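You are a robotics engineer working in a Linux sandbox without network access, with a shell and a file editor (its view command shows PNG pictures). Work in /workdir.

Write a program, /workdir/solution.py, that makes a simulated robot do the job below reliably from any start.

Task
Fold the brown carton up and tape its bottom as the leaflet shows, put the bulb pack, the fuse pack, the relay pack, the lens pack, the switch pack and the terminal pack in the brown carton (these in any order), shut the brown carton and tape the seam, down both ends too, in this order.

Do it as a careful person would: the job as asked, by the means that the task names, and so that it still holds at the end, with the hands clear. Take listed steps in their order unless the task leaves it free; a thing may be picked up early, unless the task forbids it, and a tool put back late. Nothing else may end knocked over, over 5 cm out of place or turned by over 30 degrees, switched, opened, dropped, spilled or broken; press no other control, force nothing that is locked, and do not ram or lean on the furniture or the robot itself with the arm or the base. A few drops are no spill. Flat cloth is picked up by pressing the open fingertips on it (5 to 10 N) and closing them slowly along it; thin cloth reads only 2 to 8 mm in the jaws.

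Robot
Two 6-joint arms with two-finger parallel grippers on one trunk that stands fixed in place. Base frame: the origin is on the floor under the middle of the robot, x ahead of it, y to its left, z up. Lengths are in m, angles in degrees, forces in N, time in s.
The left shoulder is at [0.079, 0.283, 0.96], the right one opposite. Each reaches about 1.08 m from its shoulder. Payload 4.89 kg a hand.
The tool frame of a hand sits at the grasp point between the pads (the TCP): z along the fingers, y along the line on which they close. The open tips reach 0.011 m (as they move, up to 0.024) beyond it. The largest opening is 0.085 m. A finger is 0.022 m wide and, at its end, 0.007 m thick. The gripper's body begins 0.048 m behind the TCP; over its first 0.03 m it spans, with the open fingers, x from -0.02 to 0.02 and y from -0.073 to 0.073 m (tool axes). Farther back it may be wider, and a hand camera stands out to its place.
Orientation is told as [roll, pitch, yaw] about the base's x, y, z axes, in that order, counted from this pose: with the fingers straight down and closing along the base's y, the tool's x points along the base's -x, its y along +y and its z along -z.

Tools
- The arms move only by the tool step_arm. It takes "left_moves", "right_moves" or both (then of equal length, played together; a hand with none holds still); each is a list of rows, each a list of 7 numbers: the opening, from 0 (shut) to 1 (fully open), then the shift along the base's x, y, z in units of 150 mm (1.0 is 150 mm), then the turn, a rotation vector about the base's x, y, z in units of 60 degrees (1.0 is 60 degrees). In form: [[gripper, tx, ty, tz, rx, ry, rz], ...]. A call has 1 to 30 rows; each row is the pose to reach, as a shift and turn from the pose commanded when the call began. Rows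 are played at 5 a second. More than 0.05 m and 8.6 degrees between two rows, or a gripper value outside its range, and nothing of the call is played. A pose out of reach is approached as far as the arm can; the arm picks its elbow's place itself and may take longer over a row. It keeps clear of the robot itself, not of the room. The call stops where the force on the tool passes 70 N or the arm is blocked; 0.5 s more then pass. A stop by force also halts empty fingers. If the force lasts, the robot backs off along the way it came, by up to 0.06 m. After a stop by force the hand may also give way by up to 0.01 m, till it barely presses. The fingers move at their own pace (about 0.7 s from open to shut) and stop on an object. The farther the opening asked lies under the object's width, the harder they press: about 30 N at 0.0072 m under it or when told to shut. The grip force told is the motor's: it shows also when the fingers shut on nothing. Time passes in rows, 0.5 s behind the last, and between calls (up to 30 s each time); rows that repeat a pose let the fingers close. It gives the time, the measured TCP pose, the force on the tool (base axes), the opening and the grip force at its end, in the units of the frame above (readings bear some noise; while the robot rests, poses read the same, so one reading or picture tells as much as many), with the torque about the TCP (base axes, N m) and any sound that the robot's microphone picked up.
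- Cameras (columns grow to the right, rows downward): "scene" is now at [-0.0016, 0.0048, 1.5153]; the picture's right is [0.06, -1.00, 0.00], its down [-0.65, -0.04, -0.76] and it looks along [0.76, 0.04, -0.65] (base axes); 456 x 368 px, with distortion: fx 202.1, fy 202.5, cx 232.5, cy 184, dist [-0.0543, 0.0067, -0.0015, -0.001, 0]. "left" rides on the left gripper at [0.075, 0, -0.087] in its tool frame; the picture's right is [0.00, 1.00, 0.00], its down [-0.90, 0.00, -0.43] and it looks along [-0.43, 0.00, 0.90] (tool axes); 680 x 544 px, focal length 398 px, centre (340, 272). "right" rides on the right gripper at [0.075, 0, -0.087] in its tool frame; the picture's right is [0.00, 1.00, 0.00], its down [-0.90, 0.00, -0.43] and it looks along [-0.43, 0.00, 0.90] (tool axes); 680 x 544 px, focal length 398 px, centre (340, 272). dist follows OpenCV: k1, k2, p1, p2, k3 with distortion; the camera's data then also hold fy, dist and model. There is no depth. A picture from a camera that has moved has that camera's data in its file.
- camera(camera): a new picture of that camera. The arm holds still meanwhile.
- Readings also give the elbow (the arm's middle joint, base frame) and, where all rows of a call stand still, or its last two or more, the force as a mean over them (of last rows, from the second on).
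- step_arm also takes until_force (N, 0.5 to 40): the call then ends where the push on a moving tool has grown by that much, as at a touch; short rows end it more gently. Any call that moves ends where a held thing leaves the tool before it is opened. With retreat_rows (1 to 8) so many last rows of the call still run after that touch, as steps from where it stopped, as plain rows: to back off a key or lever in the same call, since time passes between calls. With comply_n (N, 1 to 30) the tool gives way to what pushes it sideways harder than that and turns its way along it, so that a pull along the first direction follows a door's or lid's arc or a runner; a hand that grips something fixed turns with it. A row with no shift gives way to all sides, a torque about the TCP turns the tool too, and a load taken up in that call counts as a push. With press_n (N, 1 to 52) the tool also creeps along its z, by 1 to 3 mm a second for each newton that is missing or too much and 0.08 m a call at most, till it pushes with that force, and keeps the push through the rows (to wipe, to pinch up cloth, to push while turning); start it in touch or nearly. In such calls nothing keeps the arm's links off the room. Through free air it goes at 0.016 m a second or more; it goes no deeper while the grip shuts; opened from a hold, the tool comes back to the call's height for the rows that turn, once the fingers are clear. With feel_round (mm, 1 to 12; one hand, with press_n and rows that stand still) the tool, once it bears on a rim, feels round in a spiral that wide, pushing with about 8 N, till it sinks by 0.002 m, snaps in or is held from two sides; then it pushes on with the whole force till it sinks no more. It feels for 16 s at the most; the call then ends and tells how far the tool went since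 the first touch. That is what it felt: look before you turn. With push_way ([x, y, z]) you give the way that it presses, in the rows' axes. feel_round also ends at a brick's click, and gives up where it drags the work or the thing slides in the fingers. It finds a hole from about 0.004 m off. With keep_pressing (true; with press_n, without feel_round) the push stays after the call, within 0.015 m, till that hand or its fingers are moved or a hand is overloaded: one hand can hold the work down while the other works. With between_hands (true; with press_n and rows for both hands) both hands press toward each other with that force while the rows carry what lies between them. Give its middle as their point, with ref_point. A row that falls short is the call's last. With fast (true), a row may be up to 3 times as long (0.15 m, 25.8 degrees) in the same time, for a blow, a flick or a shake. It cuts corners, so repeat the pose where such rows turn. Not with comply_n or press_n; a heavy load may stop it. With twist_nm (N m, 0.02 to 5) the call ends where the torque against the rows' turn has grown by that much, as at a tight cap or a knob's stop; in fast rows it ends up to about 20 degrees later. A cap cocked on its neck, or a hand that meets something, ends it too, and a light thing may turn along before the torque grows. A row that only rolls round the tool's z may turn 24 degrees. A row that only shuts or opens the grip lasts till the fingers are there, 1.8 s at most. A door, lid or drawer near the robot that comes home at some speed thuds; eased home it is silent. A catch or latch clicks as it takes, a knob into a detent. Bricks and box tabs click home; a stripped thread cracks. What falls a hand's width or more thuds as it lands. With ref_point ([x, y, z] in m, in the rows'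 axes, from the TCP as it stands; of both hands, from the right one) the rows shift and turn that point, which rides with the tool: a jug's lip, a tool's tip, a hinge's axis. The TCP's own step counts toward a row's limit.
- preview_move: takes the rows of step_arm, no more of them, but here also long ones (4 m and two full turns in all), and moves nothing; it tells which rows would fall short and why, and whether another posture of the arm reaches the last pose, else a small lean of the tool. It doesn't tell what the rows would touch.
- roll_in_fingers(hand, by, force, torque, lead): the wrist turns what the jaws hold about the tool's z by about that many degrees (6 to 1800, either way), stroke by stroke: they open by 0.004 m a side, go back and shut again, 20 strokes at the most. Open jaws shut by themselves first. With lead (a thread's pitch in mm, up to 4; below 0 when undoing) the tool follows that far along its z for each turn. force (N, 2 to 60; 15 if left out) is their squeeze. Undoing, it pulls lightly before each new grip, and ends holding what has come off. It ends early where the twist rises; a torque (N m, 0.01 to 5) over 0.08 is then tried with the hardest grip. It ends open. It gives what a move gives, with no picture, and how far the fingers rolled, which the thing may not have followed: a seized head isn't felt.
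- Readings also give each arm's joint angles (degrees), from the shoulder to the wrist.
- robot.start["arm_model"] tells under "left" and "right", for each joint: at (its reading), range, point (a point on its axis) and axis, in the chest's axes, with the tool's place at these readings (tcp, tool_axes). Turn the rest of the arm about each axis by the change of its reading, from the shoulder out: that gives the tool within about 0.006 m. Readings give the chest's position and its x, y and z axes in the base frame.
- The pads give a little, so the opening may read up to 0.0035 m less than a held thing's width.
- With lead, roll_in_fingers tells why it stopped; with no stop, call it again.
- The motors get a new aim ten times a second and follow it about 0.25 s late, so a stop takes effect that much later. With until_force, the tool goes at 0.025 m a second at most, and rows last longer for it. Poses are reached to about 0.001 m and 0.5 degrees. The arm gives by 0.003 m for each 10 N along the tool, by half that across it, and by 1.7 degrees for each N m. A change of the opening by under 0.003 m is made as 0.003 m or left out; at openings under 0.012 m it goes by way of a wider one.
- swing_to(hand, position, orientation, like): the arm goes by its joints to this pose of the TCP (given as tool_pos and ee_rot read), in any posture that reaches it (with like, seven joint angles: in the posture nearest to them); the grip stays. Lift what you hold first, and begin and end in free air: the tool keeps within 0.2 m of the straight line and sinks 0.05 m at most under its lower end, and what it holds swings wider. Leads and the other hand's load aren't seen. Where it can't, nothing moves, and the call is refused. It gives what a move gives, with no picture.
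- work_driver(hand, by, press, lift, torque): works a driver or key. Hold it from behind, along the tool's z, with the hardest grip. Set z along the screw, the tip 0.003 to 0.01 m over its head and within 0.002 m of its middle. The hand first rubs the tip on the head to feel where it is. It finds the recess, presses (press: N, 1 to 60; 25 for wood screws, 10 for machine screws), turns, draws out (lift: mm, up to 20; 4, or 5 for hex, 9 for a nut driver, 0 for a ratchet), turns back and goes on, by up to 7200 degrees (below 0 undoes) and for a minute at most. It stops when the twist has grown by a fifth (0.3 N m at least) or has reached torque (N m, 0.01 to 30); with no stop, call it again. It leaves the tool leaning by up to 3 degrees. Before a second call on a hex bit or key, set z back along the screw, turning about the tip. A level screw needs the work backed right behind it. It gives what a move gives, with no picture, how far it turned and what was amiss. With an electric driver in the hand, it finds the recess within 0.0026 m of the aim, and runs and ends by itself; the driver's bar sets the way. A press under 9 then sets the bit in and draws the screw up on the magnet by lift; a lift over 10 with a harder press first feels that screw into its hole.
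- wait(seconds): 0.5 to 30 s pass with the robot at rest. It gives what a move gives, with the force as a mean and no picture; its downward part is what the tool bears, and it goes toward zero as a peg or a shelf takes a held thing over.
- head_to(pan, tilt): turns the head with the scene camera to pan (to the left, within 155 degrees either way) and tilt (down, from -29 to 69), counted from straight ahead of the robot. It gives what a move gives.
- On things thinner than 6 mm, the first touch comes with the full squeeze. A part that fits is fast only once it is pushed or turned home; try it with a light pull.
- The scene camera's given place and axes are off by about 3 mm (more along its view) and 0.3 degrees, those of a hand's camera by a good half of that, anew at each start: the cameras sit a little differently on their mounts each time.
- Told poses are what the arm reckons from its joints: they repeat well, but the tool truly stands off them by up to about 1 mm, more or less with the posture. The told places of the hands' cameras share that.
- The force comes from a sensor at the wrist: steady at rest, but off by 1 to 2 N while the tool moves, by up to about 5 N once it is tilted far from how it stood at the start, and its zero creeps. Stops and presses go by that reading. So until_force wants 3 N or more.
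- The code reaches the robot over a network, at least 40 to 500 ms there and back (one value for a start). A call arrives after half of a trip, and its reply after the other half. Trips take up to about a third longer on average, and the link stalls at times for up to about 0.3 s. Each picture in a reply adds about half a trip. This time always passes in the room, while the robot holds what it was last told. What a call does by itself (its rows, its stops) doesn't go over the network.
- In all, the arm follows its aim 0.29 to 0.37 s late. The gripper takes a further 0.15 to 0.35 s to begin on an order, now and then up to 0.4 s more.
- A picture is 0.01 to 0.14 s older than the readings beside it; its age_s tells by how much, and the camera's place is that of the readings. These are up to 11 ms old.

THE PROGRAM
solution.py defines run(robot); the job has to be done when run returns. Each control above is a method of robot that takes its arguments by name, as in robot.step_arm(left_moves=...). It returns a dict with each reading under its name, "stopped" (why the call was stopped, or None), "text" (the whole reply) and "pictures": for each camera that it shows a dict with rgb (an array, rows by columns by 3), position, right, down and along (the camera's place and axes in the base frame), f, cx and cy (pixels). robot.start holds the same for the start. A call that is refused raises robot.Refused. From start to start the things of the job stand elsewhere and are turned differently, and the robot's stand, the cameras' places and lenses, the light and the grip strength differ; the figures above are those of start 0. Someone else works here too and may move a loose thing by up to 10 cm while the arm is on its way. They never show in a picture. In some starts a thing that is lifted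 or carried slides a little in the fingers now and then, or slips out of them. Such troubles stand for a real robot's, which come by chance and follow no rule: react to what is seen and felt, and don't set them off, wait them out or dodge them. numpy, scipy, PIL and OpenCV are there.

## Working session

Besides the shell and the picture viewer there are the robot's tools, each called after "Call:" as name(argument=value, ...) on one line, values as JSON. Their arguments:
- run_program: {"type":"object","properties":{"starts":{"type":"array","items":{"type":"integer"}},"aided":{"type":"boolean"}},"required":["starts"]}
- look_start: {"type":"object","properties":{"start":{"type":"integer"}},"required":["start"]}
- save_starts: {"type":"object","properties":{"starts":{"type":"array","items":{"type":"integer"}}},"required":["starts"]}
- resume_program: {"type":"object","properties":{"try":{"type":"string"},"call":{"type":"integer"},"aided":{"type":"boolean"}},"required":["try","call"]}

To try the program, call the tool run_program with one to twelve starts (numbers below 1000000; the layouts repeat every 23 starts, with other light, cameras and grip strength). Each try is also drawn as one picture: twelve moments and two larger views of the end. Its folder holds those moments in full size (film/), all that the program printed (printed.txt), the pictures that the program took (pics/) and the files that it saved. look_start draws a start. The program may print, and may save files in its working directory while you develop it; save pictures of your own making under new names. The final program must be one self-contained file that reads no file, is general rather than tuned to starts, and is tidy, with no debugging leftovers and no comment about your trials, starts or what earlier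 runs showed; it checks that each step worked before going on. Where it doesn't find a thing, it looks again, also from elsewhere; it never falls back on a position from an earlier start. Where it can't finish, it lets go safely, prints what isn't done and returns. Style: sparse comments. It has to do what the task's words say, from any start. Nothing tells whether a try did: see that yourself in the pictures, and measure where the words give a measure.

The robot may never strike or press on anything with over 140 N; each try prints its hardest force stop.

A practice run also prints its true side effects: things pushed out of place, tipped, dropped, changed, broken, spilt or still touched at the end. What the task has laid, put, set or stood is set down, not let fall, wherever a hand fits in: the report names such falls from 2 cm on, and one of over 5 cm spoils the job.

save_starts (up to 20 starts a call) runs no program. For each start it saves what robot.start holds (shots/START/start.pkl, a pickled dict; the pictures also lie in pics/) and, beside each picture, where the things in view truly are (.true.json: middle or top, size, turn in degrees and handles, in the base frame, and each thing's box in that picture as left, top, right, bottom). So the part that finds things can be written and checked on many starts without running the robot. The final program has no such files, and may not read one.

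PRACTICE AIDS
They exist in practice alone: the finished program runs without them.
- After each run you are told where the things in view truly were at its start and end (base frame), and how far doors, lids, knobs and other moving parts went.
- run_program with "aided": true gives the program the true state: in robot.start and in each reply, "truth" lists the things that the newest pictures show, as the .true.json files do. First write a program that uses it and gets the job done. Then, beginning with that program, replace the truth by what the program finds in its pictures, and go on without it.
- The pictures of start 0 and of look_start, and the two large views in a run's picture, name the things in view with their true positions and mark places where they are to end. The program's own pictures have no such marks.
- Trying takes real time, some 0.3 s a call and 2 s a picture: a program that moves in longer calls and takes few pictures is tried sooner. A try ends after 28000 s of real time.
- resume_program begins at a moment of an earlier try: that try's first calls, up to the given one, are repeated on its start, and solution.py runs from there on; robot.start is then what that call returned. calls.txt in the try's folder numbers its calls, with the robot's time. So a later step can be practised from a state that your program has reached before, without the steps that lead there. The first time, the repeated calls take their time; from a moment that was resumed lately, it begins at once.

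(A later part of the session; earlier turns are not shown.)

```bash
cd /workdir && cat src/d_ways.py
```

```text
# ---------------------------------------------------------------- the hands' ways
# Each plan is a dict of stages, and each stage gives the poses for one hand or for both.

def up(pose, by, g=None):
    return shifted(pose, EZ * by, g)


def viewing(h, target, swing, slant, distance):
    """The open hand with target in the free part of its picture, seen from about the hand's shoulder."""
    yaw = bearing(target - shoulder(h)) + swing * -SIDE[h]
    R = leaning(yaw, slant - 14)
    return Pose(target - distance * (heading(yaw) * sin(slant) - EZ * cos(slant)) - R @ CAMERA, R, 1)


def pinching(carton, name, angle, along, reach, lean, flip, g=0.0):
    """Fingers on both faces of a flap, reach from its crease, swung by lean along it."""
    crease, way, rise, normal = carton.flap(name, angle)
    R = frame(way * sin(lean) - rise * cos(lean), normal * flip)
    return tips_at(crease + way * along + rise * reach + normal * CARD / 2, R, 0)._replace(g=g)


def pushing(carton, name, angle, along, reach, R, g, off=0.0, face=1):
    """Fingertips on the outer (or inner) face of a flap."""
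    crease, way, rise, normal = carton.flap(name, angle)
    return touching(crease + way * along + rise * reach + normal * (CARD * (face > 0) + off * face), normal * face, R, g)


def pitched(yaw, pitch):
    """Tool axes for a flap that points at the robot: one finger under it, the camera to the right."""
    f = heading(yaw + 90)
    return frame(f * cos(pitch) - EZ * sin(pitch), -EZ * cos(pitch) - f * sin(pitch))


def blended(carton, goal, t):
    return replace(carton, x=carton.x + (goal.x - carton.x) * t, y=carton.y + (goal.y - carton.y) * t,
                   yaw=carton.yaw + (goal.yaw - carton.yaw) * t)


def dragging_plan(flat, goal):
    """The open right hand presses on the flat carton and slides it to goal."""
    way = [tips_at(blended(flat, goal, t).at(0, 0, 2 * CARD - 0.002), leaning(blended(flat, goal, t).yaw + 90, 0), 1) for t in np.linspace(0, 1, 6)]
    return {'hover': {RIGHT: [up(way[0], 0.12)]}, 'near': {RIGHT: [up(way[0], 0.015)]}, 'drag': {RIGHT: way},
            'leave': {RIGHT: [up(way[-1], 0.12)]}}


def opening_plan(flat, lean, pitch):
    """The left hand pins the lower wall at its end crease; the right lifts the upper wall by its flap."""
    e, homeward = flat.e, heading(bearing(shoulder(LEFT) - flat.middle))

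    def pin(corner, press):
        normal = EZ * cos(corner) - e * sin(corner)
        edge = flat.at(-0.18, 0, CARD) + 0.009 * (e * cos(corner) + EZ * sin(corner))
        edge += normal * (CARD + max(0.0, 0.022 * sin(corner - lean)) - press)
        return tips_at(edge + 0.011 * (e * cos(lean) + EZ * sin(lean)), leaning(flat.yaw, lean), 0.85)

    def scoop(out, z):
        R = pitched(flat.yaw, 35)
        return tips_at(flat.at(0.005, -out, z) - R[:, 1] * 0.3 * SPAN / 2, R, 0.3)

    def hold(corner, slope, g=0.0):
        R = pitched(flat.yaw, max(pitch, slope))
        crease = flat.at(0.005 - SHORT * (1 - cos(corner)), -WALL / 2, 1.5 * CARD + SHORT * sin(corner))
        return tips_at(crease - R[:, 2] * (FLAP - 0.028), R, 0)._replace(g=g)

    rising, falling = [12, 16, *range(20, 91, 5)], (80, 70, 60, 50, 40, 35)
    return {
        'hover': {LEFT: [shifted(pin(2, -0.06), homeward * 0.04)], RIGHT: [scoop(0.16, 0.09)]},
        'near': {LEFT: [pin(2, -0.01)], RIGHT: [scoop(0.135, 0.0065)]},
        'pin': {LEFT: [pin(2, 0.008)]},
        'scoop': {RIGHT: [scoop(*at) for at in ((0.12, 0.0065), (0.116, 0.011), (0.105, 0.012), (0.098, 0.016), (0.098, 0.026))]},
        'reach': {RIGHT: [hold(9, 22, 0.15)]},
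        'open': {LEFT: [pin(c, max(0.001, 0.008 - c * 0.00015)) for c in rising] + [pin(c, 0) for c in falling],
                 RIGHT: [hold(c + 1, 25 - c * 0.4) for c in rising] + [hold(c, 0) for c in falling]},
        'leave': {LEFT: [shifted(pin(35, 0), EZ * 0.03 - e * 0.01 + homeward * 0.015), shifted(pin(35, 0), EZ * 0.1 + homeward * 0.08)]},
    }


def standing_plan(start, carton):
    """Swings the carton that the right hand holds level by a flap till it hangs, and stands it on its other flaps."""
    goal = pinching(carton, 'left', 0, -0.07, FLAP - 0.028, 0, -1)
    yaw, f = bearing(start.R[:, 0]), carton.f
    # the carton's foot drags till it hangs, and is then swung out to the left
    return {
        'swing': {RIGHT: [Pose(start.p + EZ * 0.085, pitched(yaw, 20), 0), Pose(vec(*start.p[:2], goal.p[2] + 0.06), pitched(yaw, 55), 0),
                          Pose(goal.p + EZ * 0.06 - f * 0.06, pitched(carton.yaw, 75), 0), shifted(goal, EZ * 0.02 - f * 0.02)]},
        'stand': {RIGHT: [shifted(goal, EZ * 0.002 - f * 0.02), goal]},
        'leave': {RIGHT: [up(goal, 0.07, 0.3)]},
    }


def squaring_plan(carton, goal, beyond, lean, bend, left, right):
    """Both hands take the short flaps, shear the tube beyond square and set it down square at goal."""
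    def hands(state, lift, g=0.0, out=0.0):
        return [up(pinching(state, name, -out, k * 0.012, FLAP - 0.034, -k * lean, flip, g), lift)
                for name, k, flip in (('near', -1, left), ('far', 1, right))]

    def stage(*pairs):
        return dict(zip(SIDE, map(list, zip(*pairs))))

    def mixed(t):
        return replace(blended(carton, goal, t), corner=carton.corner + (beyond - carton.corner) * t)

    return {
        'hover': stage(hands(carton, 0.06, 0.3)),
        'reach': stage(hands(carton, 0, 0.3)),
        'shear': stage(hands(carton, 0.008), *(hands(mixed(t), 0.008, out=bend * min(1.0, 2 * t)) for t in steps(0, 1, 0.06))),
        'square': stage(*(hands(replace(goal, corner=c), 0.008, out=bend) for c in steps(beyond, 90, 6)), hands(goal, 0, out=bend)),
        'leave': stage([backed(pose, 0.05) for pose in hands(goal, 0, 0.6, bend)]),
    }


def short_flaps_plan(carton, beyond, leans, left, right):
    """Both short flaps are pushed in together, far enough to stay low."""
    plan = {'hover': {}, 'fold': {}, 'leave': {}}
    for h, name, flip, slant in ((LEFT, 'near', left, leans[0]), (RIGHT, 'far', right, leans[1])):
        out, angle = carton.crease(name)[2], getattr(carton, name)
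        R = frame(-EZ * cos(slant) - out * sin(slant), cross(out, EZ) * flip)
        first = pushing(carton, name, angle, 0, 0.05, R, 0.3, 0.018)
        fold = [pushing(carton, name, a, 0, 0.05, R, 0.3) for a in (*np.linspace(angle, beyond, 17), *np.linspace(beyond, 55, 9))]
        plan['hover'][h], plan['fold'][h], plan['leave'][h] = [backed(first, 0.06)], [first] + fold, [backed(fold[-1], 0.08)]
    return plan


def tip_reach_on_flap(angle):
    return 0.055 - 0.015 * max(0.0, angle - 45) / 45


def straddling(carton, angle, off=0.0):
    """The open left hand with one finger on the left flap; at 90 degrees it stands across the seam."""
    crease, way, rise, normal = carton.flap('left', angle)
    tip = crease - way * 0.04 + rise * tip_reach_on_flap(angle) + normal * (CARD + off)
    return tips_at(tip - carton.f * 0.4 * SPAN + EZ * 0.011 * sin(35), leaning(carton.yaw, 35), 0.8)


def closing(carton, angle, off=0.0):
    """The shut right hand on the outside of the right flap."""
    return pushing(carton, 'right', angle, 0.05, tip_reach_on_flap(angle), leaning(carton.yaw + 90, 25), 0, off)


def long_flaps_plan(carton):
    """The left flap is laid over the short ones while these are held down; then both long ones are shut and held."""
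    def pinch(angle, g=0.0):
        return pinching(carton, 'left', angle, -0.078, 0.046, 60, 1, g)

    press = touching(carton.on_lid(0, -0.022, -0.0096), EZ, leaning(carton.yaw + 90, 10), 1)
    return {
        'hover': {LEFT: [backed(pinch(carton.left, 0.4), 0.06)], RIGHT: [up(press, 0.11)]},
        'reach': {LEFT: [pinch(carton.left, 0.4)]},
        'press': {RIGHT: [up(press, 0.045), press]},
        'lay': {LEFT: [pinch(a) for a in steps(carton.left, 60, 8)]},
        'cross': {RIGHT: [up(press, 0.11), up(closing(carton, carton.right, 0.018), 0.06), closing(carton, carton.right, 0.018)]},
        'shut right': {RIGHT: [closing(carton, a) for a in (carton.right, *steps(carton.right, 96, 8))]},
        'ease': {LEFT: [pinch(a) for a in (50, 42, 35)]},
        'change': {LEFT: [backed(pinch(35, 0.25), 0.07), up(backed(pinch(35, 0.25), 0.06), 0.05),
                          up(straddling(carton, 28, 0.015), 0.05), straddling(carton, 28, 0.015)]},
        'shut left': {LEFT: [straddling(carton, a) for a in steps(20, 90, 8)] + [up(straddling(carton, 90), -0.009)]},
        'leave': {RIGHT: [up(closing(carton, 96), 0.08)]},
    }


def shutting_plan(carton):
    """For long flaps that already lie over the short ones."""
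    plan = long_flaps_plan(replace(carton, right=25))
    return {'hover': {LEFT: plan['change'][LEFT][-2:-1], RIGHT: plan['cross'][RIGHT][-2:-1]},
            'reach': {LEFT: plan['change'][LEFT][-1:], RIGHT: plan['cross'][RIGHT][-1:]},
            **{stage: plan[stage] for stage in ('shut right', 'shut left', 'leave')}}


Hold = namedtuple('Hold', 'roller R')


def on_handle(gun, lean, half_turns=0, place=HANDLE):
    """The fingers on the gun's handle, swung by lean toward its head."""
    return Pose(gun.at(place), leaning(gun.yaw, lean) @ turn(EZ, 180 * half_turns), 0.6)


def gun_hold(lean):
    """The roller and the gun's axes in the tool frame."""
    R = on_handle(Gun(0, 0, 0), lean).R.T
    return Hold(R @ (ROLLER - HANDLE), R)


def gun_between(gun, goal, t):
    """The gun on its way to goal, turning about its roll, and so that its handle does not swing to the back on the right."""
    yaw = goal.yaw + (wrap(gun.yaw + 45) - 45 - goal.yaw) * (1 - t)
    x, y, _ = gun.at(ROLL) + (goal.at(ROLL) - gun.at(ROLL)) * t - Gun(0, 0, yaw, gun.side).at(ROLL)
    return Gun(x, y, yaw, gun.side)


def handling_plan(way):
    """The right hand takes hold at the first pose of a way and lets go at its last."""
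    return {'hover': {RIGHT: [backed(way[0], 0.09)]}, 'reach': {RIGHT: way[:1]}, 'carry': {RIGHT: [pose._replace(g=0) for pose in way]},
            'leave': {RIGHT: way[-1:] * 4 + [backed(way[-1], 0.09)]}}


def sliding_plan(gun, goal, lean, half_turns):
    """Takes the gun to goal by its handle, without lifting its head off the table."""
    way = [on_handle(gun_between(gun, goal, t), lean, half_turns, HANDLE - EX * 0.04) for t in np.linspace(0, 1, 16)]
    return handling_plan(way[:1] + [up(pose, 0.003) for pose in way] + way[-1:])


def righting_plan(gun):
    """The level hand takes the end of the handle, beyond the table's edge, and turns the gun over its roll."""
    ahead = heading(gun.yaw)
    grasp = Pose(gun.middle - ahead * 0.035, frame(ahead, EZ), 1)
    return handling_plan([carried(grasp, turn(ahead, a), grasp.p, grasp.p + EZ * (0.083 * sin(a) + 0.029 * (abs(cos(a)) - 1)))
                          for a in range(0, 181, 10)])


def raking_plan(roll, goal, yaw, lean):
    """The shut fingers come down on the gun's roll and draw it to goal."""
    first, last = (touching(vec(*p[:2], roll[2]), EZ, leaning(yaw, lean), 0) for p in (roll, goal))
    return {'hover': {RIGHT: [up(first, 0.08)]}, 'touch': {RIGHT: [up(first, -0.014)]}, 'draw': {RIGHT: [first, last]}}


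def rolling(carton, hold, along, high, tilt):
    """The right hand with the roller's middle at a place over the seam and the gun swung by tilt from hanging."""
    ahead = carton.e * sin(tilt) - EZ * cos(tilt)
    R = axes(ahead, cross(ahead, carton.f)) @ hold.R.T
    return Pose(carton.on_lid(along, 0, high) - R @ hold.roller, R, 0)


def roll_at(hand, hold):
    return hand.p + hand.R @ (hold.roller + hold.R @ (ROLL - ROLLER))


def swinging(hold, x, y, yaw, dip):
    """The right hand with the gun's roll over a place, and its head dipped and just clear of the table."""
    hand = Pose(np.zeros(3), turn(EZ, yaw) @ turn(EY, dip) @ hold.R.T, 0)
    return shifted(hand, vec(x, y, TABLE + 0.065) - (*roll_at(hand, hold)[:2], (hand.R @ hold.roller)[2]))


def bringing_way(carton, hold, start, place, yaw):
    """Carries the gun low and level to place, turning it to yaw, and then tips it up behind the carton."""
    first = vec(*roll_at(start, hold)[:2], bearing(start.R @ hold.R[:, 0]), 0)
    level = vec(*place, yaw, 0)
    hanging = vec(*roll_at(rolling(carton, hold, 0.17, 0, 0), hold)[:2], carton.yaw - 90, 90)
    stations = [first, level, level + (hanging - level) * (0.35, 0.35, 0.7, 0.5), hanging]
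    way = [first] + [at for a, b in zip(stations, stations[1:]) for at in np.linspace(a, b, 7)[1:]]
    return [swinging(hold, *at) for at in way] + [rolling(carton, hold, 0.15, 0.02, 0)]


def taping_plan(carton, hold, lean, far=0.0, lid=0.0, beside=0.0, near=0.0):
    """Up the far wall, along the seam and down the near wall; the last four add to the press at these places."""
    def gun(*places):
        return {RIGHT: [rolling(carton, hold, *place) for place in places]}

    z = unit(carton.e - carton.f) * sin(lean) - EZ * cos(lean)
    side = touching(carton.on_lid(0, 0.06, -0.008), EZ, frame(z, cross(z, carton.f)), 0)
    a, b, top, low, lower = 0.114 - far, -0.112 + near, 0.0075 - lid, -0.055, -0.074
    return {
        'ready': {**gun((0.15, 0.02, 0)), LEFT: [up(straddling(carton, 90), -0.009)]},
        'behind': gun((0.145, -0.02, -15), (0.135, low, -15)),
        'far wall': gun((a, low, -15)),
        'rise': gun((a, -0.002, -15), *((a - 0.009 * (1 - cos(t)), top - 0.0095 * (1 - sin(t)), t / 6 - 15) for t in (20, 45, 70, 90))),
        'lid': gun((0.095, top, 0)),
        'first third': gun((0.04, top, 0)),
        'change': {LEFT: [up(straddling(carton, 90), 0.025), Pose(carton.on_lid(-0.07, 0.06, 0.06), side.R, 0), up(side, 0.035), up(side, 0.01)]},
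        'beside': {LEFT: [up(side, -beside)]},
        'seam': gun((-0.03, top, 15), (-0.1, top, 35)),
        'corner': gun((-0.112, top, 40), (-0.124, top - 0.0055, 45), (-0.126, top - 0.0155, 50), (-0.124, top - 0.0195, 55)),
        'near wall': gun((b, top - 0.0195, 55)),
        'sink': gun((b, lower, 55)),
        'part': gun((-0.17, lower, 55), (-0.17, 0.09, 45)),
        'back': {**gun((-0.1, 0.07, 35), (0.03, 0.05, 10), (0.15, 0.05, 0)), LEFT: [backed(side, 0.06)]},
    }


def tipped(carton):
    """The carton after a quarter turn about its seam that brings its top to the left."""
    return replace(carton, stance='side' if carton.stance == 'inverted' else 'upright', near=0, far=0, left=0, right=0)


def tipping_way(carton, goal, h, slant, swing, flip, press):
    """One hand's share in squeezing the end walls and giving the carton a quarter turn."""
    out = -SIDE[h] * carton.e
    away = EZ * cos(swing) - carton.f * sin(swing)
    R = frame(-out * cos(slant) - away * sin(slant), cross(away, out) * flip)
    wall = touching(carton.middle + out * (LONG / 2 + CARD) - away * 0.004, out, R, 0.6)
    held = shifted(wall, -out * press)

    def at(t, lift):
        angle = 90 * t
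        R = turn(EZ, (goal.yaw - carton.yaw) * t) @ turn(carton.e, -angle)
        below = WALL / 2 + FLAP if carton.stance == 'inverted' else SHORT / 2 + CARD
        beside = SHORT / 2 + CARD if carton.stance == 'inverted' else WALL / 2 + CARD
        middle = carton.middle + (goal.middle - carton.middle) * t
        middle[2] = TABLE + below * cos(angle) + beside * sin(angle) + lift
        return carried(held, R, carton.middle, middle)

    carry = [at(0, 0.012)] + [at(t, 0.022) for t in steps(0, 0.93, 0.06)] + [at(1, 0.012)]
    out_then = -SIDE[h] * goal.e
    return {'hover': [shifted(wall, out * 0.03 + EZ * 0.03)], 'near': [shifted(wall, out * 0.008)], 'squeeze': [held],
            'carry': carry, 'set': [at(1, 0)], 'leave': [shifted(at(1, 0), out_then * 0.025), shifted(at(1, 0.05), out_then * 0.035)]}


def joined(left, right):
    return {stage: {LEFT: left[stage], RIGHT: right[stage]} for stage in left}


def holding(pack, across, lean, half_turns, slack):
    """Fingers on the upper half of the two sides that lie across one of the pack's level axes."""
    R = leaning(pack.yaw + 90 * (1 - across) + 180 * half_turns, lean)
    return Pose(pack.middle + EZ * (pack.size[2] / 2 - 0.012) - R[:, 2] * 0.013, R, (pack.size[across] + slack) / SPAN)


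def fetching_plan(h, pack, *grip):
    grasp = holding(pack, *grip, 0.022)
    return {'hover': {h: [backed(grasp, 0.08)]}, 'reach': {h: [grasp]}, 'lift': {h: [up(holding(pack, *grip, 0), 0.05)]}}


def setting_plan(h, berth, *grip):
    """Sets the held pack down, rolled onto the lower edge that faces the berth's open side."""
    pack, toward, roll, high = berth
    edge = pack.middle + toward * pack.size[1] / 2 - EZ * pack.size[2] / 2
    held, free = (carried(holding(pack, *grip, slack), turn(cross(EZ, toward), roll), edge, edge) for slack in (0, 0.01))
    return {'hover': {h: [up(held, high)]}, 'sink': {h: [up(held, z) for z in steps(high, 0, 0.04)]},
            'release': {h: [free] * 3}, 'leave': {h: [backed(free, 0.025), up(backed(free, 0.025), high - 0.025)]}}


Berth = namedtuple('Berth', 'pack toward roll high')


def berth_in(carton, size, column, row, base=None):
    """A place for a pack in the carton; the outer columns lie on the short flaps and need the hand leant inward."""
    floor = base or TABLE + CARD * (1 + abs(column))
    pack = Pack(*carton.at(0.062 * column, 0.033 * row, 0)[:2], carton.yaw + 90, floor, size)
    return Berth(pack, -carton.e * (column or 1), 20 * abs(column), TABLE + 0.2 - floor)


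def spreading_plan(carton, beyond, lean, flip):
    """The long flaps are pushed outward together from inside, so that a hand fits between them."""
    ways = []
    for name, R in (('left', leaning(carton.yaw, lean)), ('right', leaning(carton.yaw + 90 * (1 - flip), 0))):
        angle, along = getattr(carton, name), -0.03 * FLAPS[name][1]
        first = pushing(carton, name, angle, along, 0.05, R, 0, 0.012, -1)
        spread = [pushing(carton, name, a, along, 0.05, R, 0, 0, -1) for a in (*np.linspace(angle, -beyond, 10), -55, -40)]
        ways.append({'hover': [backed(first, 0.06)], 'spread': [first] + spread, 'leave': [backed(spread[-1], 0.07)]})
    return joined(*ways)


def shifting_plan(carton, goal, name, lean, flip):
    """The right hand takes an upper flap and slides the carton to goal."""
    def hand(t, lift=0.0, g=0.0):
        return up(pinching(blended(carton, goal, t), name, None, 0, FLAP - 0.03, lean, flip, g), lift)

    return {'hover': {RIGHT: [backed(hand(0, g=0.4), 0.06)]}, 'reach': {RIGHT: [hand(0, g=0.4)]},
            'slide': {RIGHT: [hand(t, 0.001) for t in np.linspace(0, 1, 12)] + [hand(1)]},
            'leave': {RIGHT: [backed(hand(1, g=0.4), 0.06)]}}


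def flattened(plan):
    """The poses of all stages in turn, with a resting hand's pose repeated."""
    ways = {h: [] for stage in plan.values() for h in stage}
    for stage in plan.values():
        count = max(map(len, stage.values()))
        for h, way in ways.items():
            part = stage.get(h) or way[-1:]
            way += part + part[-1:] * (count - len(part))
    return ways
```

```bash
cd /workdir && cat src/c_arms.py src/z_run.py
```

```text
# ---------------------------------------------------------------- moving

def between(a, b, step, angle):
    """Poses from a (left out) to b in even steps, with b's opening."""
    swing = Rotation.from_matrix(b.R @ a.R.T).as_rotvec()
    count = max(1, math.ceil(max(math.dist(a.p, b.p) / step, math.degrees(np.linalg.norm(swing)) / angle) - 1e-6))
    return [Pose(a.p + (b.p - a.p) * i / count, Rotation.from_rotvec(swing * i / count).as_matrix() @ a.R, b.g)
            for i in range(1, count + 1)]


def arm_balls(h, q, pose, load=None, fingers=True):
    parts = [link_balls(h, q), hand_balls(pose, fingers)]
    return np.vstack(parts if load is None else parts + [placed(load, pose.p, pose.R)])


def margin(ways, boxes, work=(), load=None, least=-1.0):
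    """The least room that the arms have along their ways; only the fingers may meet the work.

    Gives up as soon as it is below least."""
    room, before = 1.0, {}
    for i in range(max(map(len, ways.values()))):
        arms = []
        for h, way in ways.items():
            pose = way[min(i, len(way) - 1)]
            q = joints(h, pose)
            if q is None or np.abs(q - before.get(h, q)).max() > 170:
                return -1.0
            before[h] = q
            room = min(room, freedom(q))
            if room < least:
                return room
            arms.append(arm_balls(h, q, pose, (load or {}).get(h)))
            room = min(room, gap(arms[-1], boxes), gap(arm_balls(h, q, pose, fingers=False), work))
        if len(arms) == 2:
            room = min(room, apart(*arms) - 0.01)
        if room < least:
            break
    return room


def best(options, rate, enough=0.012, need=-0.003):
    """The first option that is rated enough, or else the best one, with its rating."""
    found, top = None, need
    for option in options:
        room = rate(option, top)
        if room > top:
            found, top = option, room
            if room >= enough:
                break
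    return found, top


def choose(options, rate, enough=0.012, need=-0.003):
    found, _ = best(options, rate, enough, need)
    if found is None:
        raise Failed('there is no room for the arms')
    return found


def raised(q, by):
    return q - vec(0, by, 0, by, 0, 0)


def joint_way(h, stops, g, step=0.04):
    """The joint angles and poses along straight joint moves."""
    way = []
    for a, b in zip(stops, stops[1:]):
        d = np.abs(b - a)
        length = d[0] + d[1] + 0.7 * d[2] + 0.3 * (d[3] + d[4])
        swing = d[0] + abs((b - a) @ vec(0, 1, 1, -1, 0, 0)) + d[4] + d[5]
        count = max(1, math.ceil(max(math.radians(length) * 0.75 / step, swing / 10)))
        way += [a + (b - a) * i / count for i in range(1, count + 1)]
    return [(q, tool_pose(h, q, g)) for q in way]


class Arms:
    """The robot, with the poses last asked of its hands and the balls round what they carry."""

    def __init__(self, robot):
        self.robot, self.reading = robot, robot.start
        self.aim = {h: self.pose(h) for h in SIDE}
        self.load = dict.fromkeys(SIDE)

    def pose(self, h):
        R = Rotation.from_euler('xyz', self.reading[h + '_ee_rot'], degrees=True).as_matrix() @ DOWN
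        return Pose(vec(*self.reading[h + '_tool_pos']), R, min(1.0, max(0.0, self.width(h) / SPAN)))

    def width(self, h):
        return self.reading[h + '_gripper_width']

    def squeeze(self, h):
        return self.reading[h + '_gripper_force']

    def force(self, h):
        return vec(*self.reading[h + '_force'])

    def angles(self, h):
        return np.delete(vec(*self.reading[h + '_joint angles']), 2)

    def balls(self, h, loaded=True):
        return arm_balls(h, self.angles(h), self.pose(h), self.load[h] if loaded else None)

    def wait(self, seconds=0.5):
        self.reading = self.robot.wait(seconds=seconds)

    def play(self, ways, step=0.04, angle=8, guard=None):
        """Plays the hands' ways together, pose by pose; tells whether they got to the end."""
        rows = {h: [] for h in ways}
        for i in range(max(map(len, ways.values()))):
            pairs = {h: (rows[h][-1] if rows[h] else self.aim[h], way[min(i, len(way) - 1)]) for h, way in ways.items()}
            count = max(len(between(a, b, step, angle)) for a, b in pairs.values())
            for h, (a, b) in pairs.items():
                swing = np.linalg.norm(rotvec(b.R @ a.R.T))
                part = between(a, b, math.dist(a.p, b.p) / count + 1e-9, swing / count + 1e-9)
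                rows[h] += part + [b] * (count - len(part))
        done, total = 0, len(next(iter(rows.values())))
        while done < total:
            moves = {h + '_moves': [[float(v) for v in (r.g, *(r.p - self.aim[h].p) / 0.15, *rotvec(r.R @ self.aim[h].R.T) / 60)]
                                    for r in way[done:done + 30]] for h, way in rows.items()}
            self.reading = self.robot.step_arm(**moves, **({'until_force': guard} if guard else {}))
            why = self.reading['stopped']
            short = [h for h in ways if re.search(h + ' hand (out of reach|would meet)', self.reading['text'])]
            self.aim.update({h: way[done:done + 30][-1] for h, way in rows.items()})
            for h in SIDE if why else short:
                self.aim[h] = self.pose(h)._replace(g=self.aim[h].g)
            self.check_loads()
            row = re.search(r'row (\d+)', why or '')
            if row and 'left the tool' in why:
                done += max(1, int(row.group(1)) - 1)
            elif why or short:
                return False
            else:
                done += 30
        return True

    def check_loads(self):
        for h in SIDE:
            if self.load[h] is not None and (self.squeeze(h) < 0.8 or self.width(h) < 0.015):
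                self.load[h] = None
                raise Slipped('a thing has slipped out of the %s hand' % h)

    def do(self, ways, **how):
        if not self.play(ways, **how):
            raise Failed(self.reading['stopped'] or 'a hand fell short')

    def move(self, h, *way, **how):
        self.do({h: way}, **how)

    def grip(self, **openings):
        self.play({h: [self.aim[h]._replace(g=g)] * 3 for h, g in openings.items()})

    def gripping(self, ways):
        """The ways with the grips kept as they are."""
        return {h: [pose._replace(g=self.aim[h].g) for pose in way] for h, way in ways.items()}

    def route(self, h, goal, boxes):
        """A way through free air to goal, arching as little as will do."""
        first, last, other = joints(h, self.aim[h]), joints(h, goal), self.balls(OTHER[h])
        if last is None:
            raise Failed('a place is out of reach')
        first = self.angles(h) if first is None else first
        g = max(goal.g, self.aim[h].g)

        def room(q, pose):
            balls = arm_balls(h, q, pose, self.load[h])
            return min(gap(balls, boxes), apart(balls, other) - 0.01)

        def rate(way, least):
            found = 1.0
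            for q, pose in way:
                # close to its ends, a way need not have more room than they have
                slack = max(0.0, *(0.03 - r - 0.25 * math.dist(pose.p, p) for p, r in ends))
                found = min(found, room(q, pose) + slack, 1.0 if (q > LIMITS[:, 0]).all() else -1.0)
                if found < least:
                    break
            return found

        ends = [(pose.p, room(q, pose._replace(g=g))) for q, pose in ((first, self.aim[h]), (last, goal))]
        rest = joints(h, REST[h])
        arches = sorted(itertools.product((0, 5, 10, 17, 26), repeat=2), key=sum)
        stops = ([first] + [raised(first, a)] * (a > 0) + via + [raised(last, b)] * (b > 0) + [last]
                 for via in ([], [raised((first + last) / 2, 20)], [rest]) for a, b in arches)
        way = choose((joint_way(h, s, goal.g) for s in stops), rate, enough=0.027, need=0.008)
        return [pose for _, pose in way[:-1]] + [goal]

    def look(self, *hands):
        self.wait()
        balls = np.vstack([self.balls(h, loaded=False) for h in SIDE])
        return [View(self.robot.camera(camera=h)['pictures'][h], balls) for h in hands]


REST = {LEFT: Pose(vec(0.58, 0.3, 1.15), DOWN, 1.0), RIGHT: Pose(vec(0.58, -0.55, 1.15), DOWN, 1.0)}


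def run(robot):
    job = Job(robot)
    undone, reasons = job.work()
    if undone:
        for ending in (job.let_go, job.withdraw):
            with contextlib.suppress(Failed, robot.Refused):
                ending()
        print('Not done: %s (%s).' % (', '.join(undone), reasons[0]))
```

```bash
cd /workdir && cat src/a_geo.py
```

```text
"""Folds up a carton, tapes its bottom, packs it, shuts it and tapes its top, with two arms."""
import contextlib
import itertools
import math
import re
from collections import namedtuple
from dataclasses import dataclass, replace

import cv2
import numpy as np
from scipy.ndimage import gaussian_filter1d, median_filter
from scipy.spatial.transform import Rotation

EX, EY, EZ = np.eye(3)
DOWN = np.diag([-1.0, 1.0, -1.0])
LEFT, RIGHT = 'left', 'right'
SIDE = {LEFT: 1, RIGHT: -1}
OTHER = {LEFT: RIGHT, RIGHT: LEFT}
TABLE = 0.72
LONG, SHORT, WALL, FLAP, CARD = 0.21, 0.15, 0.096, 0.076, 0.0036
PACK = (0.052, 0.042, 0.036)
SPAN = 0.085
CAMERA = np.array([0.075, 0, -0.087])

Pose = namedtuple('Pose', 'p R g')
Box = namedtuple('Box', 'c R half')


class Failed(Exception):
    pass


class Slipped(Failed):
    pass


# ---------------------------------------------------------------- geometry

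def vec(*a):
    return np.array(a, float)


def unit(v):
    return v / np.linalg.norm(v)


def sin(deg):
    return math.sin(math.radians(deg))


def cos(deg):
    return math.cos(math.radians(deg))


def cross(a, b):
    return vec(a[1] * b[2] - a[2] * b[1], a[2] * b[0] - a[0] * b[2], a[0] * b[1] - a[1] * b[0])


def wrap(deg, period=360):
    return (deg + period / 2) % period - period / 2


def heading(deg):
    return vec(cos(deg), sin(deg), 0)


def bearing(v):
    return math.degrees(math.atan2(v[1], v[0]))


def turn(axis, deg):
    x, y, z = unit(axis)
    k = np.array([[0, -z, y], [z, 0, -x], [-y, x, 0]])
    return np.eye(3) + sin(deg) * k + (1 - cos(deg)) * k @ k


def rotvec(R):
    return np.degrees(Rotation.from_matrix(R).as_rotvec())


def axes(x, y):
    return np.column_stack([x, y, cross(x, y)])


def frame(z, y):
    """Tool axes with the fingers along z, closing as nearly along y as that allows."""
    z = unit(z)
    y = unit(y - z * (y @ z))
    return np.column_stack([cross(y, z), y, z])


def leaning(yaw, lean):
    """Tool axes with the fingers swung from straight down toward the heading yaw."""
    return frame(heading(yaw) * sin(lean) - EZ * cos(lean), heading(yaw + 90))


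def shifted(pose, by, g=None):
    return Pose(pose.p + by, pose.R, pose.g if g is None else g)


def backed(pose, by, g=None):
    return shifted(pose, -by * pose.R[:, 2], g)


def carried(pose, R, source, target):
    """The pose that moves a held thing's point source to target and turns the thing by R."""
    return Pose(target + R @ (pose.p - source), R @ pose.R, pose.g)


def steps(a, b, most):
    return np.linspace(a, b, max(1, math.ceil(abs(b - a) / most)) + 1)[1:]


def tip_reach(g):
    """How far the fingertips stand beyond the TCP at the opening g."""
    return math.sqrt(0.0568 ** 2 - (g * SPAN / 2 - 0.0054) ** 2) - 0.032


def tips_at(point, R, g):
    return Pose(point - R[:, 2] * tip_reach(g), R, g)


def touching(point, normal, R, g):
    """The pose that sets the fingertips' nearest corner on the plane through point."""
    half = 0.011 * abs(R[:, 0] @ normal) + (g * SPAN / 2 + 0.007) * abs(R[:, 1] @ normal)
    return tips_at(point + normal * half, R, g)


def gap(balls, boxes):
    """The least distance between balls (rows of x, y, z, radius) and boxes."""
    if not len(boxes) or not len(balls):
        return 1.0
    c, R, half = (np.array(v) for v in zip(*boxes))
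    d = np.abs((balls[None, :, :3] - c[:, None]) @ R) - half[:, None]
    d = np.linalg.norm(np.maximum(d, 0), axis=2) + np.minimum(d.max(axis=2), 0)
    return float((d - balls[:, 3]).min())


def over(box, points, beyond=0.0):
    """Whether points (x, y) lie over a level box, or by no more than beyond outside it."""
    return (np.abs((points - box.c[:2]) @ box.R[:2, :2]) < box.half[:2] + beyond).all(axis=-1)


def apart(a, b):
    return float((np.linalg.norm(a[:, None, :3] - b[None, :, :3], axis=2) - a[:, None, 3] - b[None, :, 3]).min())


def placed(balls, p, R):
    return np.column_stack([balls[:, :3] @ R.T + p, balls[:, 3]])


# ---------------------------------------------------------------- the arms

UPPER, FORE, OFFSET, WRIST, TOOL = 0.425, 0.392, 0.134, 0.1, 0.242
LIMITS = np.array([[-170, 170], [-95, 112], [2, 164], [-66, 273], [-170, 170], [-175, 175]])
BODY = np.array([[0, 0, -0.26, 0.046], [0, 0, -0.21, 0.044], [0, 0, -0.165, 0.042], [0, 0, -0.125, 0.04],
                 [0, 0, -0.1, 0.034], [-0.046, 0, -0.094, 0.016], [-0.046, 0, -0.112, 0.016],
                 [0.08, 0, -0.098, 0.018], [0.058, 0, -0.11, 0.01],
                 [0, 0.052, -0.088, 0.019], [0, -0.052, -0.088, 0.019]])


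def shoulder(h):
    return vec(0.06, 0.42 * SIDE[h], 0.96)


def joints(h, pose):
    """The six joint angles for a tool pose with the elbow up, or None out of reach."""
    k, (x, y, z) = SIDE[h], pose.R.T
    d = pose.p - TOOL * z - shoulder(h)
    radius = math.hypot(d[0], d[1])
    if radius < 0.2:
        return None
    head = bearing(d) + k * math.degrees(math.asin(OFFSET / radius))
    ahead, across = heading(head), heading(head + 90)
    link = unit(cross(z, across))
    d = d - WRIST * link
    far, high = d @ ahead, d[2]
    c = (far ** 2 + high ** 2 - UPPER ** 2 - FORE ** 2) / (2 * UPPER * FORE)
    if abs(c) > 1:
        return None
    bend = math.degrees(math.acos(c))
    lift = bearing((high, far)) - bearing((UPPER + FORE * c, FORE * sin(bend)))
    return vec(-k * head, lift, bend, (lift + bend + bearing((link @ ahead, link[2])) + 76) % 360 - 76,
               bearing((-k * z @ across, z @ cross(across, link))), -k * bearing((-link @ x, link @ y)))


def chain(h, q):
    """Elbow, forearm end, first wrist point, wrist, the arm plane's outer normal and the tool axes."""
    k = SIDE[h]
    ahead, across = heading(-k * q[0]), heading(90 - k * q[0])
    elbow = shoulder(h) + UPPER * (ahead * sin(q[1]) + EZ * cos(q[1]))
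    end = elbow + FORE * (ahead * sin(q[1] + q[2]) + EZ * cos(q[1] + q[2]))
    rise = q[3] - q[1] - q[2]
    link = ahead * cos(rise) + EZ * sin(rise)
    z = cross(across, link) * sin(q[4]) - k * across * cos(q[4])
    x = k * cross(z, link) * sin(q[5]) - link * cos(q[5])
    first = end - k * across * OFFSET
    return elbow, end, first, first + WRIST * link, k * across, axes(x, cross(z, x))


def tool_pose(h, q, g):
    *_, wrist, _, R = chain(h, q)
    return Pose(wrist + TOOL * R[:, 2], R, g)


def freedom(q):
    """Room left to the reach and the joint limits, in metres or their like."""
    stretch = math.sqrt(UPPER ** 2 + FORE ** 2 + 2 * UPPER * FORE * cos(q[2]))
    limit = min((q - LIMITS[:, 0]).min(), (LIMITS[:, 1] - q).min(), q[4] - 12, 168 - q[4])
    return min(UPPER + FORE - stretch, limit * 0.0025)


def hand_balls(pose, fingers=True):
    w = pose.g * SPAN / 2
    tip = tip_reach(pose.g)
    rows = [(0.036 + w * 0.55, -0.066, 0.016), (0.016 + w, tip - 0.06, 0.017)]
    if fingers:
        rows += [(0.006 + w, tip - 0.035, 0.012), (0.002 + w, tip - 0.02, 0.01), (0.001 + w, tip - 0.008, 0.008)]
    pairs = [(0, s * y, z, r) for y, z, r in rows for s in (1, -1)]
    return placed(np.vstack([BODY, pairs]), pose.p, pose.R)


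def link_balls(h, q):
    elbow, end, first, wrist, out, _ = chain(h, q)
    rows = [(*(elbow + (end - elbow) * t), 0.046) for t in np.linspace(0.15, 1, 7)]
    rows += [(*(shoulder(h) + (elbow - shoulder(h)) * t - out * 0.138), 0.065) for t in np.linspace(0.4, 1, 5)]
    rows += [(*p, 0.047) for p in (end + out * 0.015, (end + first) / 2, first * 1.2 - wrist * 0.2, (first + wrist) / 2)]
    return np.array(rows + [(*elbow, 0.07)])


# ---------------------------------------------------------------- the things

FLAPS = {'near': ('short', -1), 'far': ('short', 1), 'right': ('long', -1), 'left': ('long', 1)}


@dataclass(frozen=True)
class Carton:
    """The walls' middle, the seam's heading, the corner angle and how far the upper flaps are folded in.

    The seam runs along e from the near flap to the far one, and f points to the left of it."""
    x: float
    y: float
    yaw: float
    stance: str = 'inverted'
    corner: float = 90.0
    near: float = 0.0
    far: float = 0.0
    right: float = 0.0
    left: float = 0.0

    @property
    def e(self):
        return heading(self.yaw)

    @property
    def f(self):
        return heading(self.yaw + 90)

    @property
    def middle(self):
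        height = {'flat': 0, 'inverted': FLAP + WALL / 2, 'side': CARD + SHORT / 2, 'upright': CARD + WALL / 2}
        return vec(self.x, self.y, TABLE + height[self.stance])

    def at(self, e, f, z):
        return self.middle + self.e * e + self.f * f + EZ * z

    def on_lid(self, e, f, z):
        return self.at(e, f, WALL / 2 + CARD + z)

    @property
    def inside(self):
        return Box(self.middle, axes(self.e, self.f), vec(LONG, SHORT, WALL) / 2)

    def crease(self, name):
        """Middle, direction and outward normal of an upper flap's crease."""
        kind, k = FLAPS[name]
        d = heading(self.yaw + self.corner)
        if kind == 'long':
            return self.middle + k * d * SHORT / 2 + EZ * WALL / 2, self.e, k * self.f
        return self.at(k * LONG / 2, 0, WALL / 2 - 0.004), d, k * cross(d, EZ)

    def flap(self, name, angle=None):
        """The crease's middle and direction, the way up the flap and its outer normal."""
        angle = getattr(self, name) if angle is None else angle
        crease, along, out = self.crease(name)
        return crease, along, EZ * cos(angle) - out * sin(angle), out * cos(angle) + EZ * sin(angle)

    def boxes(self):
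        e, f, mid, R = self.e, self.f, self.middle, axes(self.e, self.f)
        if self.stance == 'flat':
            layers = (-0.075, 0.105, 0.124, 0.0018, 0.0018), (0.075, 0.105, 0.124, 0.009, 0.003), (-0.105, 0.075, 0.12, 0.0075, 0.003)
            return [Box(mid + e * s + EZ * z, R, vec(a, b, c)) for s, a, b, z, c in layers]
        if self.stance == 'side':
            return [Box(mid - f * (FLAP - CARD) / 2, R, vec(LONG / 2 + CARD, (WALL + FLAP + CARD) / 2, SHORT / 2 + CARD))]
        out = []
        for name, (kind, _) in FLAPS.items():
            half = (LONG if kind == 'long' else SHORT) / 2
            crease, along, normal = self.crease(name)
            foot = TABLE + 0.004 * (kind == 'short')
            out.append(Box(vec(*crease[:2], (foot + crease[2]) / 2) + normal * CARD / 2, np.column_stack([along, normal, EZ]),
                           vec(half + 0.002, CARD / 2, (crease[2] - foot) / 2)))
            *_, up, normal = self.flap(name)
            out.append(Box(crease + up * FLAP / 2 + normal * CARD / 2, np.column_stack([along, normal, up]),
                           vec(half - 0.0025, CARD / 2, FLAP / 2)))
        return out


@dataclass(frozen=True)
class Pack:
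    x: float
    y: float
    yaw: float
    floor: float
    size: tuple = PACK

    @property
    def middle(self):
        return vec(self.x, self.y, self.floor + self.size[2] / 2)

    def boxes(self):
        return [Box(self.middle, turn(EZ, self.yaw), vec(*self.size) / 2)]


# The tape gun's own axes: x along the handle toward the head, y toward the roll, z along the roll's axis.
HANDLE, ROLL, ROLLER = vec(0.045, 0, 0.004), vec(0.129, 0.027, 0), vec(0.2345, -0.032, 0)
ROLL_RADIUS, ROLLER_RADIUS, TAPE = 0.0535, 0.012, 0.05
GUN_BALLS = np.array([[-0.045, 0, 0, 0.02], [0, 0, 0, 0.02], [0.07, 0.02, 0, 0.03], [0.129, 0.027, 0, 0.059],
                      [0.19, 0, 0, 0.04], [0.2345, -0.032, 0, 0.028]])


@dataclass(frozen=True)
class Gun:
    """The handle's middle and heading; side is -1 if the gun lies upside down, and 0 if only its roll has been made out."""
    x: float
    y: float
    yaw: float
    side: int = 1

    @property
    def middle(self):
        return vec(self.x, self.y, TABLE + 0.029)

    def at(self, point):
        return self.middle + turn(EZ, self.yaw) @ (point * (1, self.side, 1))

    def boxes(self):
        parts = [(0.005, 0, -0.011 * (self.side < 0), 0.066, 0.011, 0.017), (0.129, 0.027, 0, 0.055, 0.055, 0.029),
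                 (0.21, -0.015, 0, 0.04, 0.035, 0.029)] + [(0.08, 0.005, 0, 0.052, 0.028, 0.029)] * (self.side < 0)
        return [Box(self.at(vec(*part[:3])), turn(EZ, self.yaw), vec(*part[3:])) for part in parts]


class Handle(Gun):
    def boxes(self):
        return super().boxes()[:1]
```

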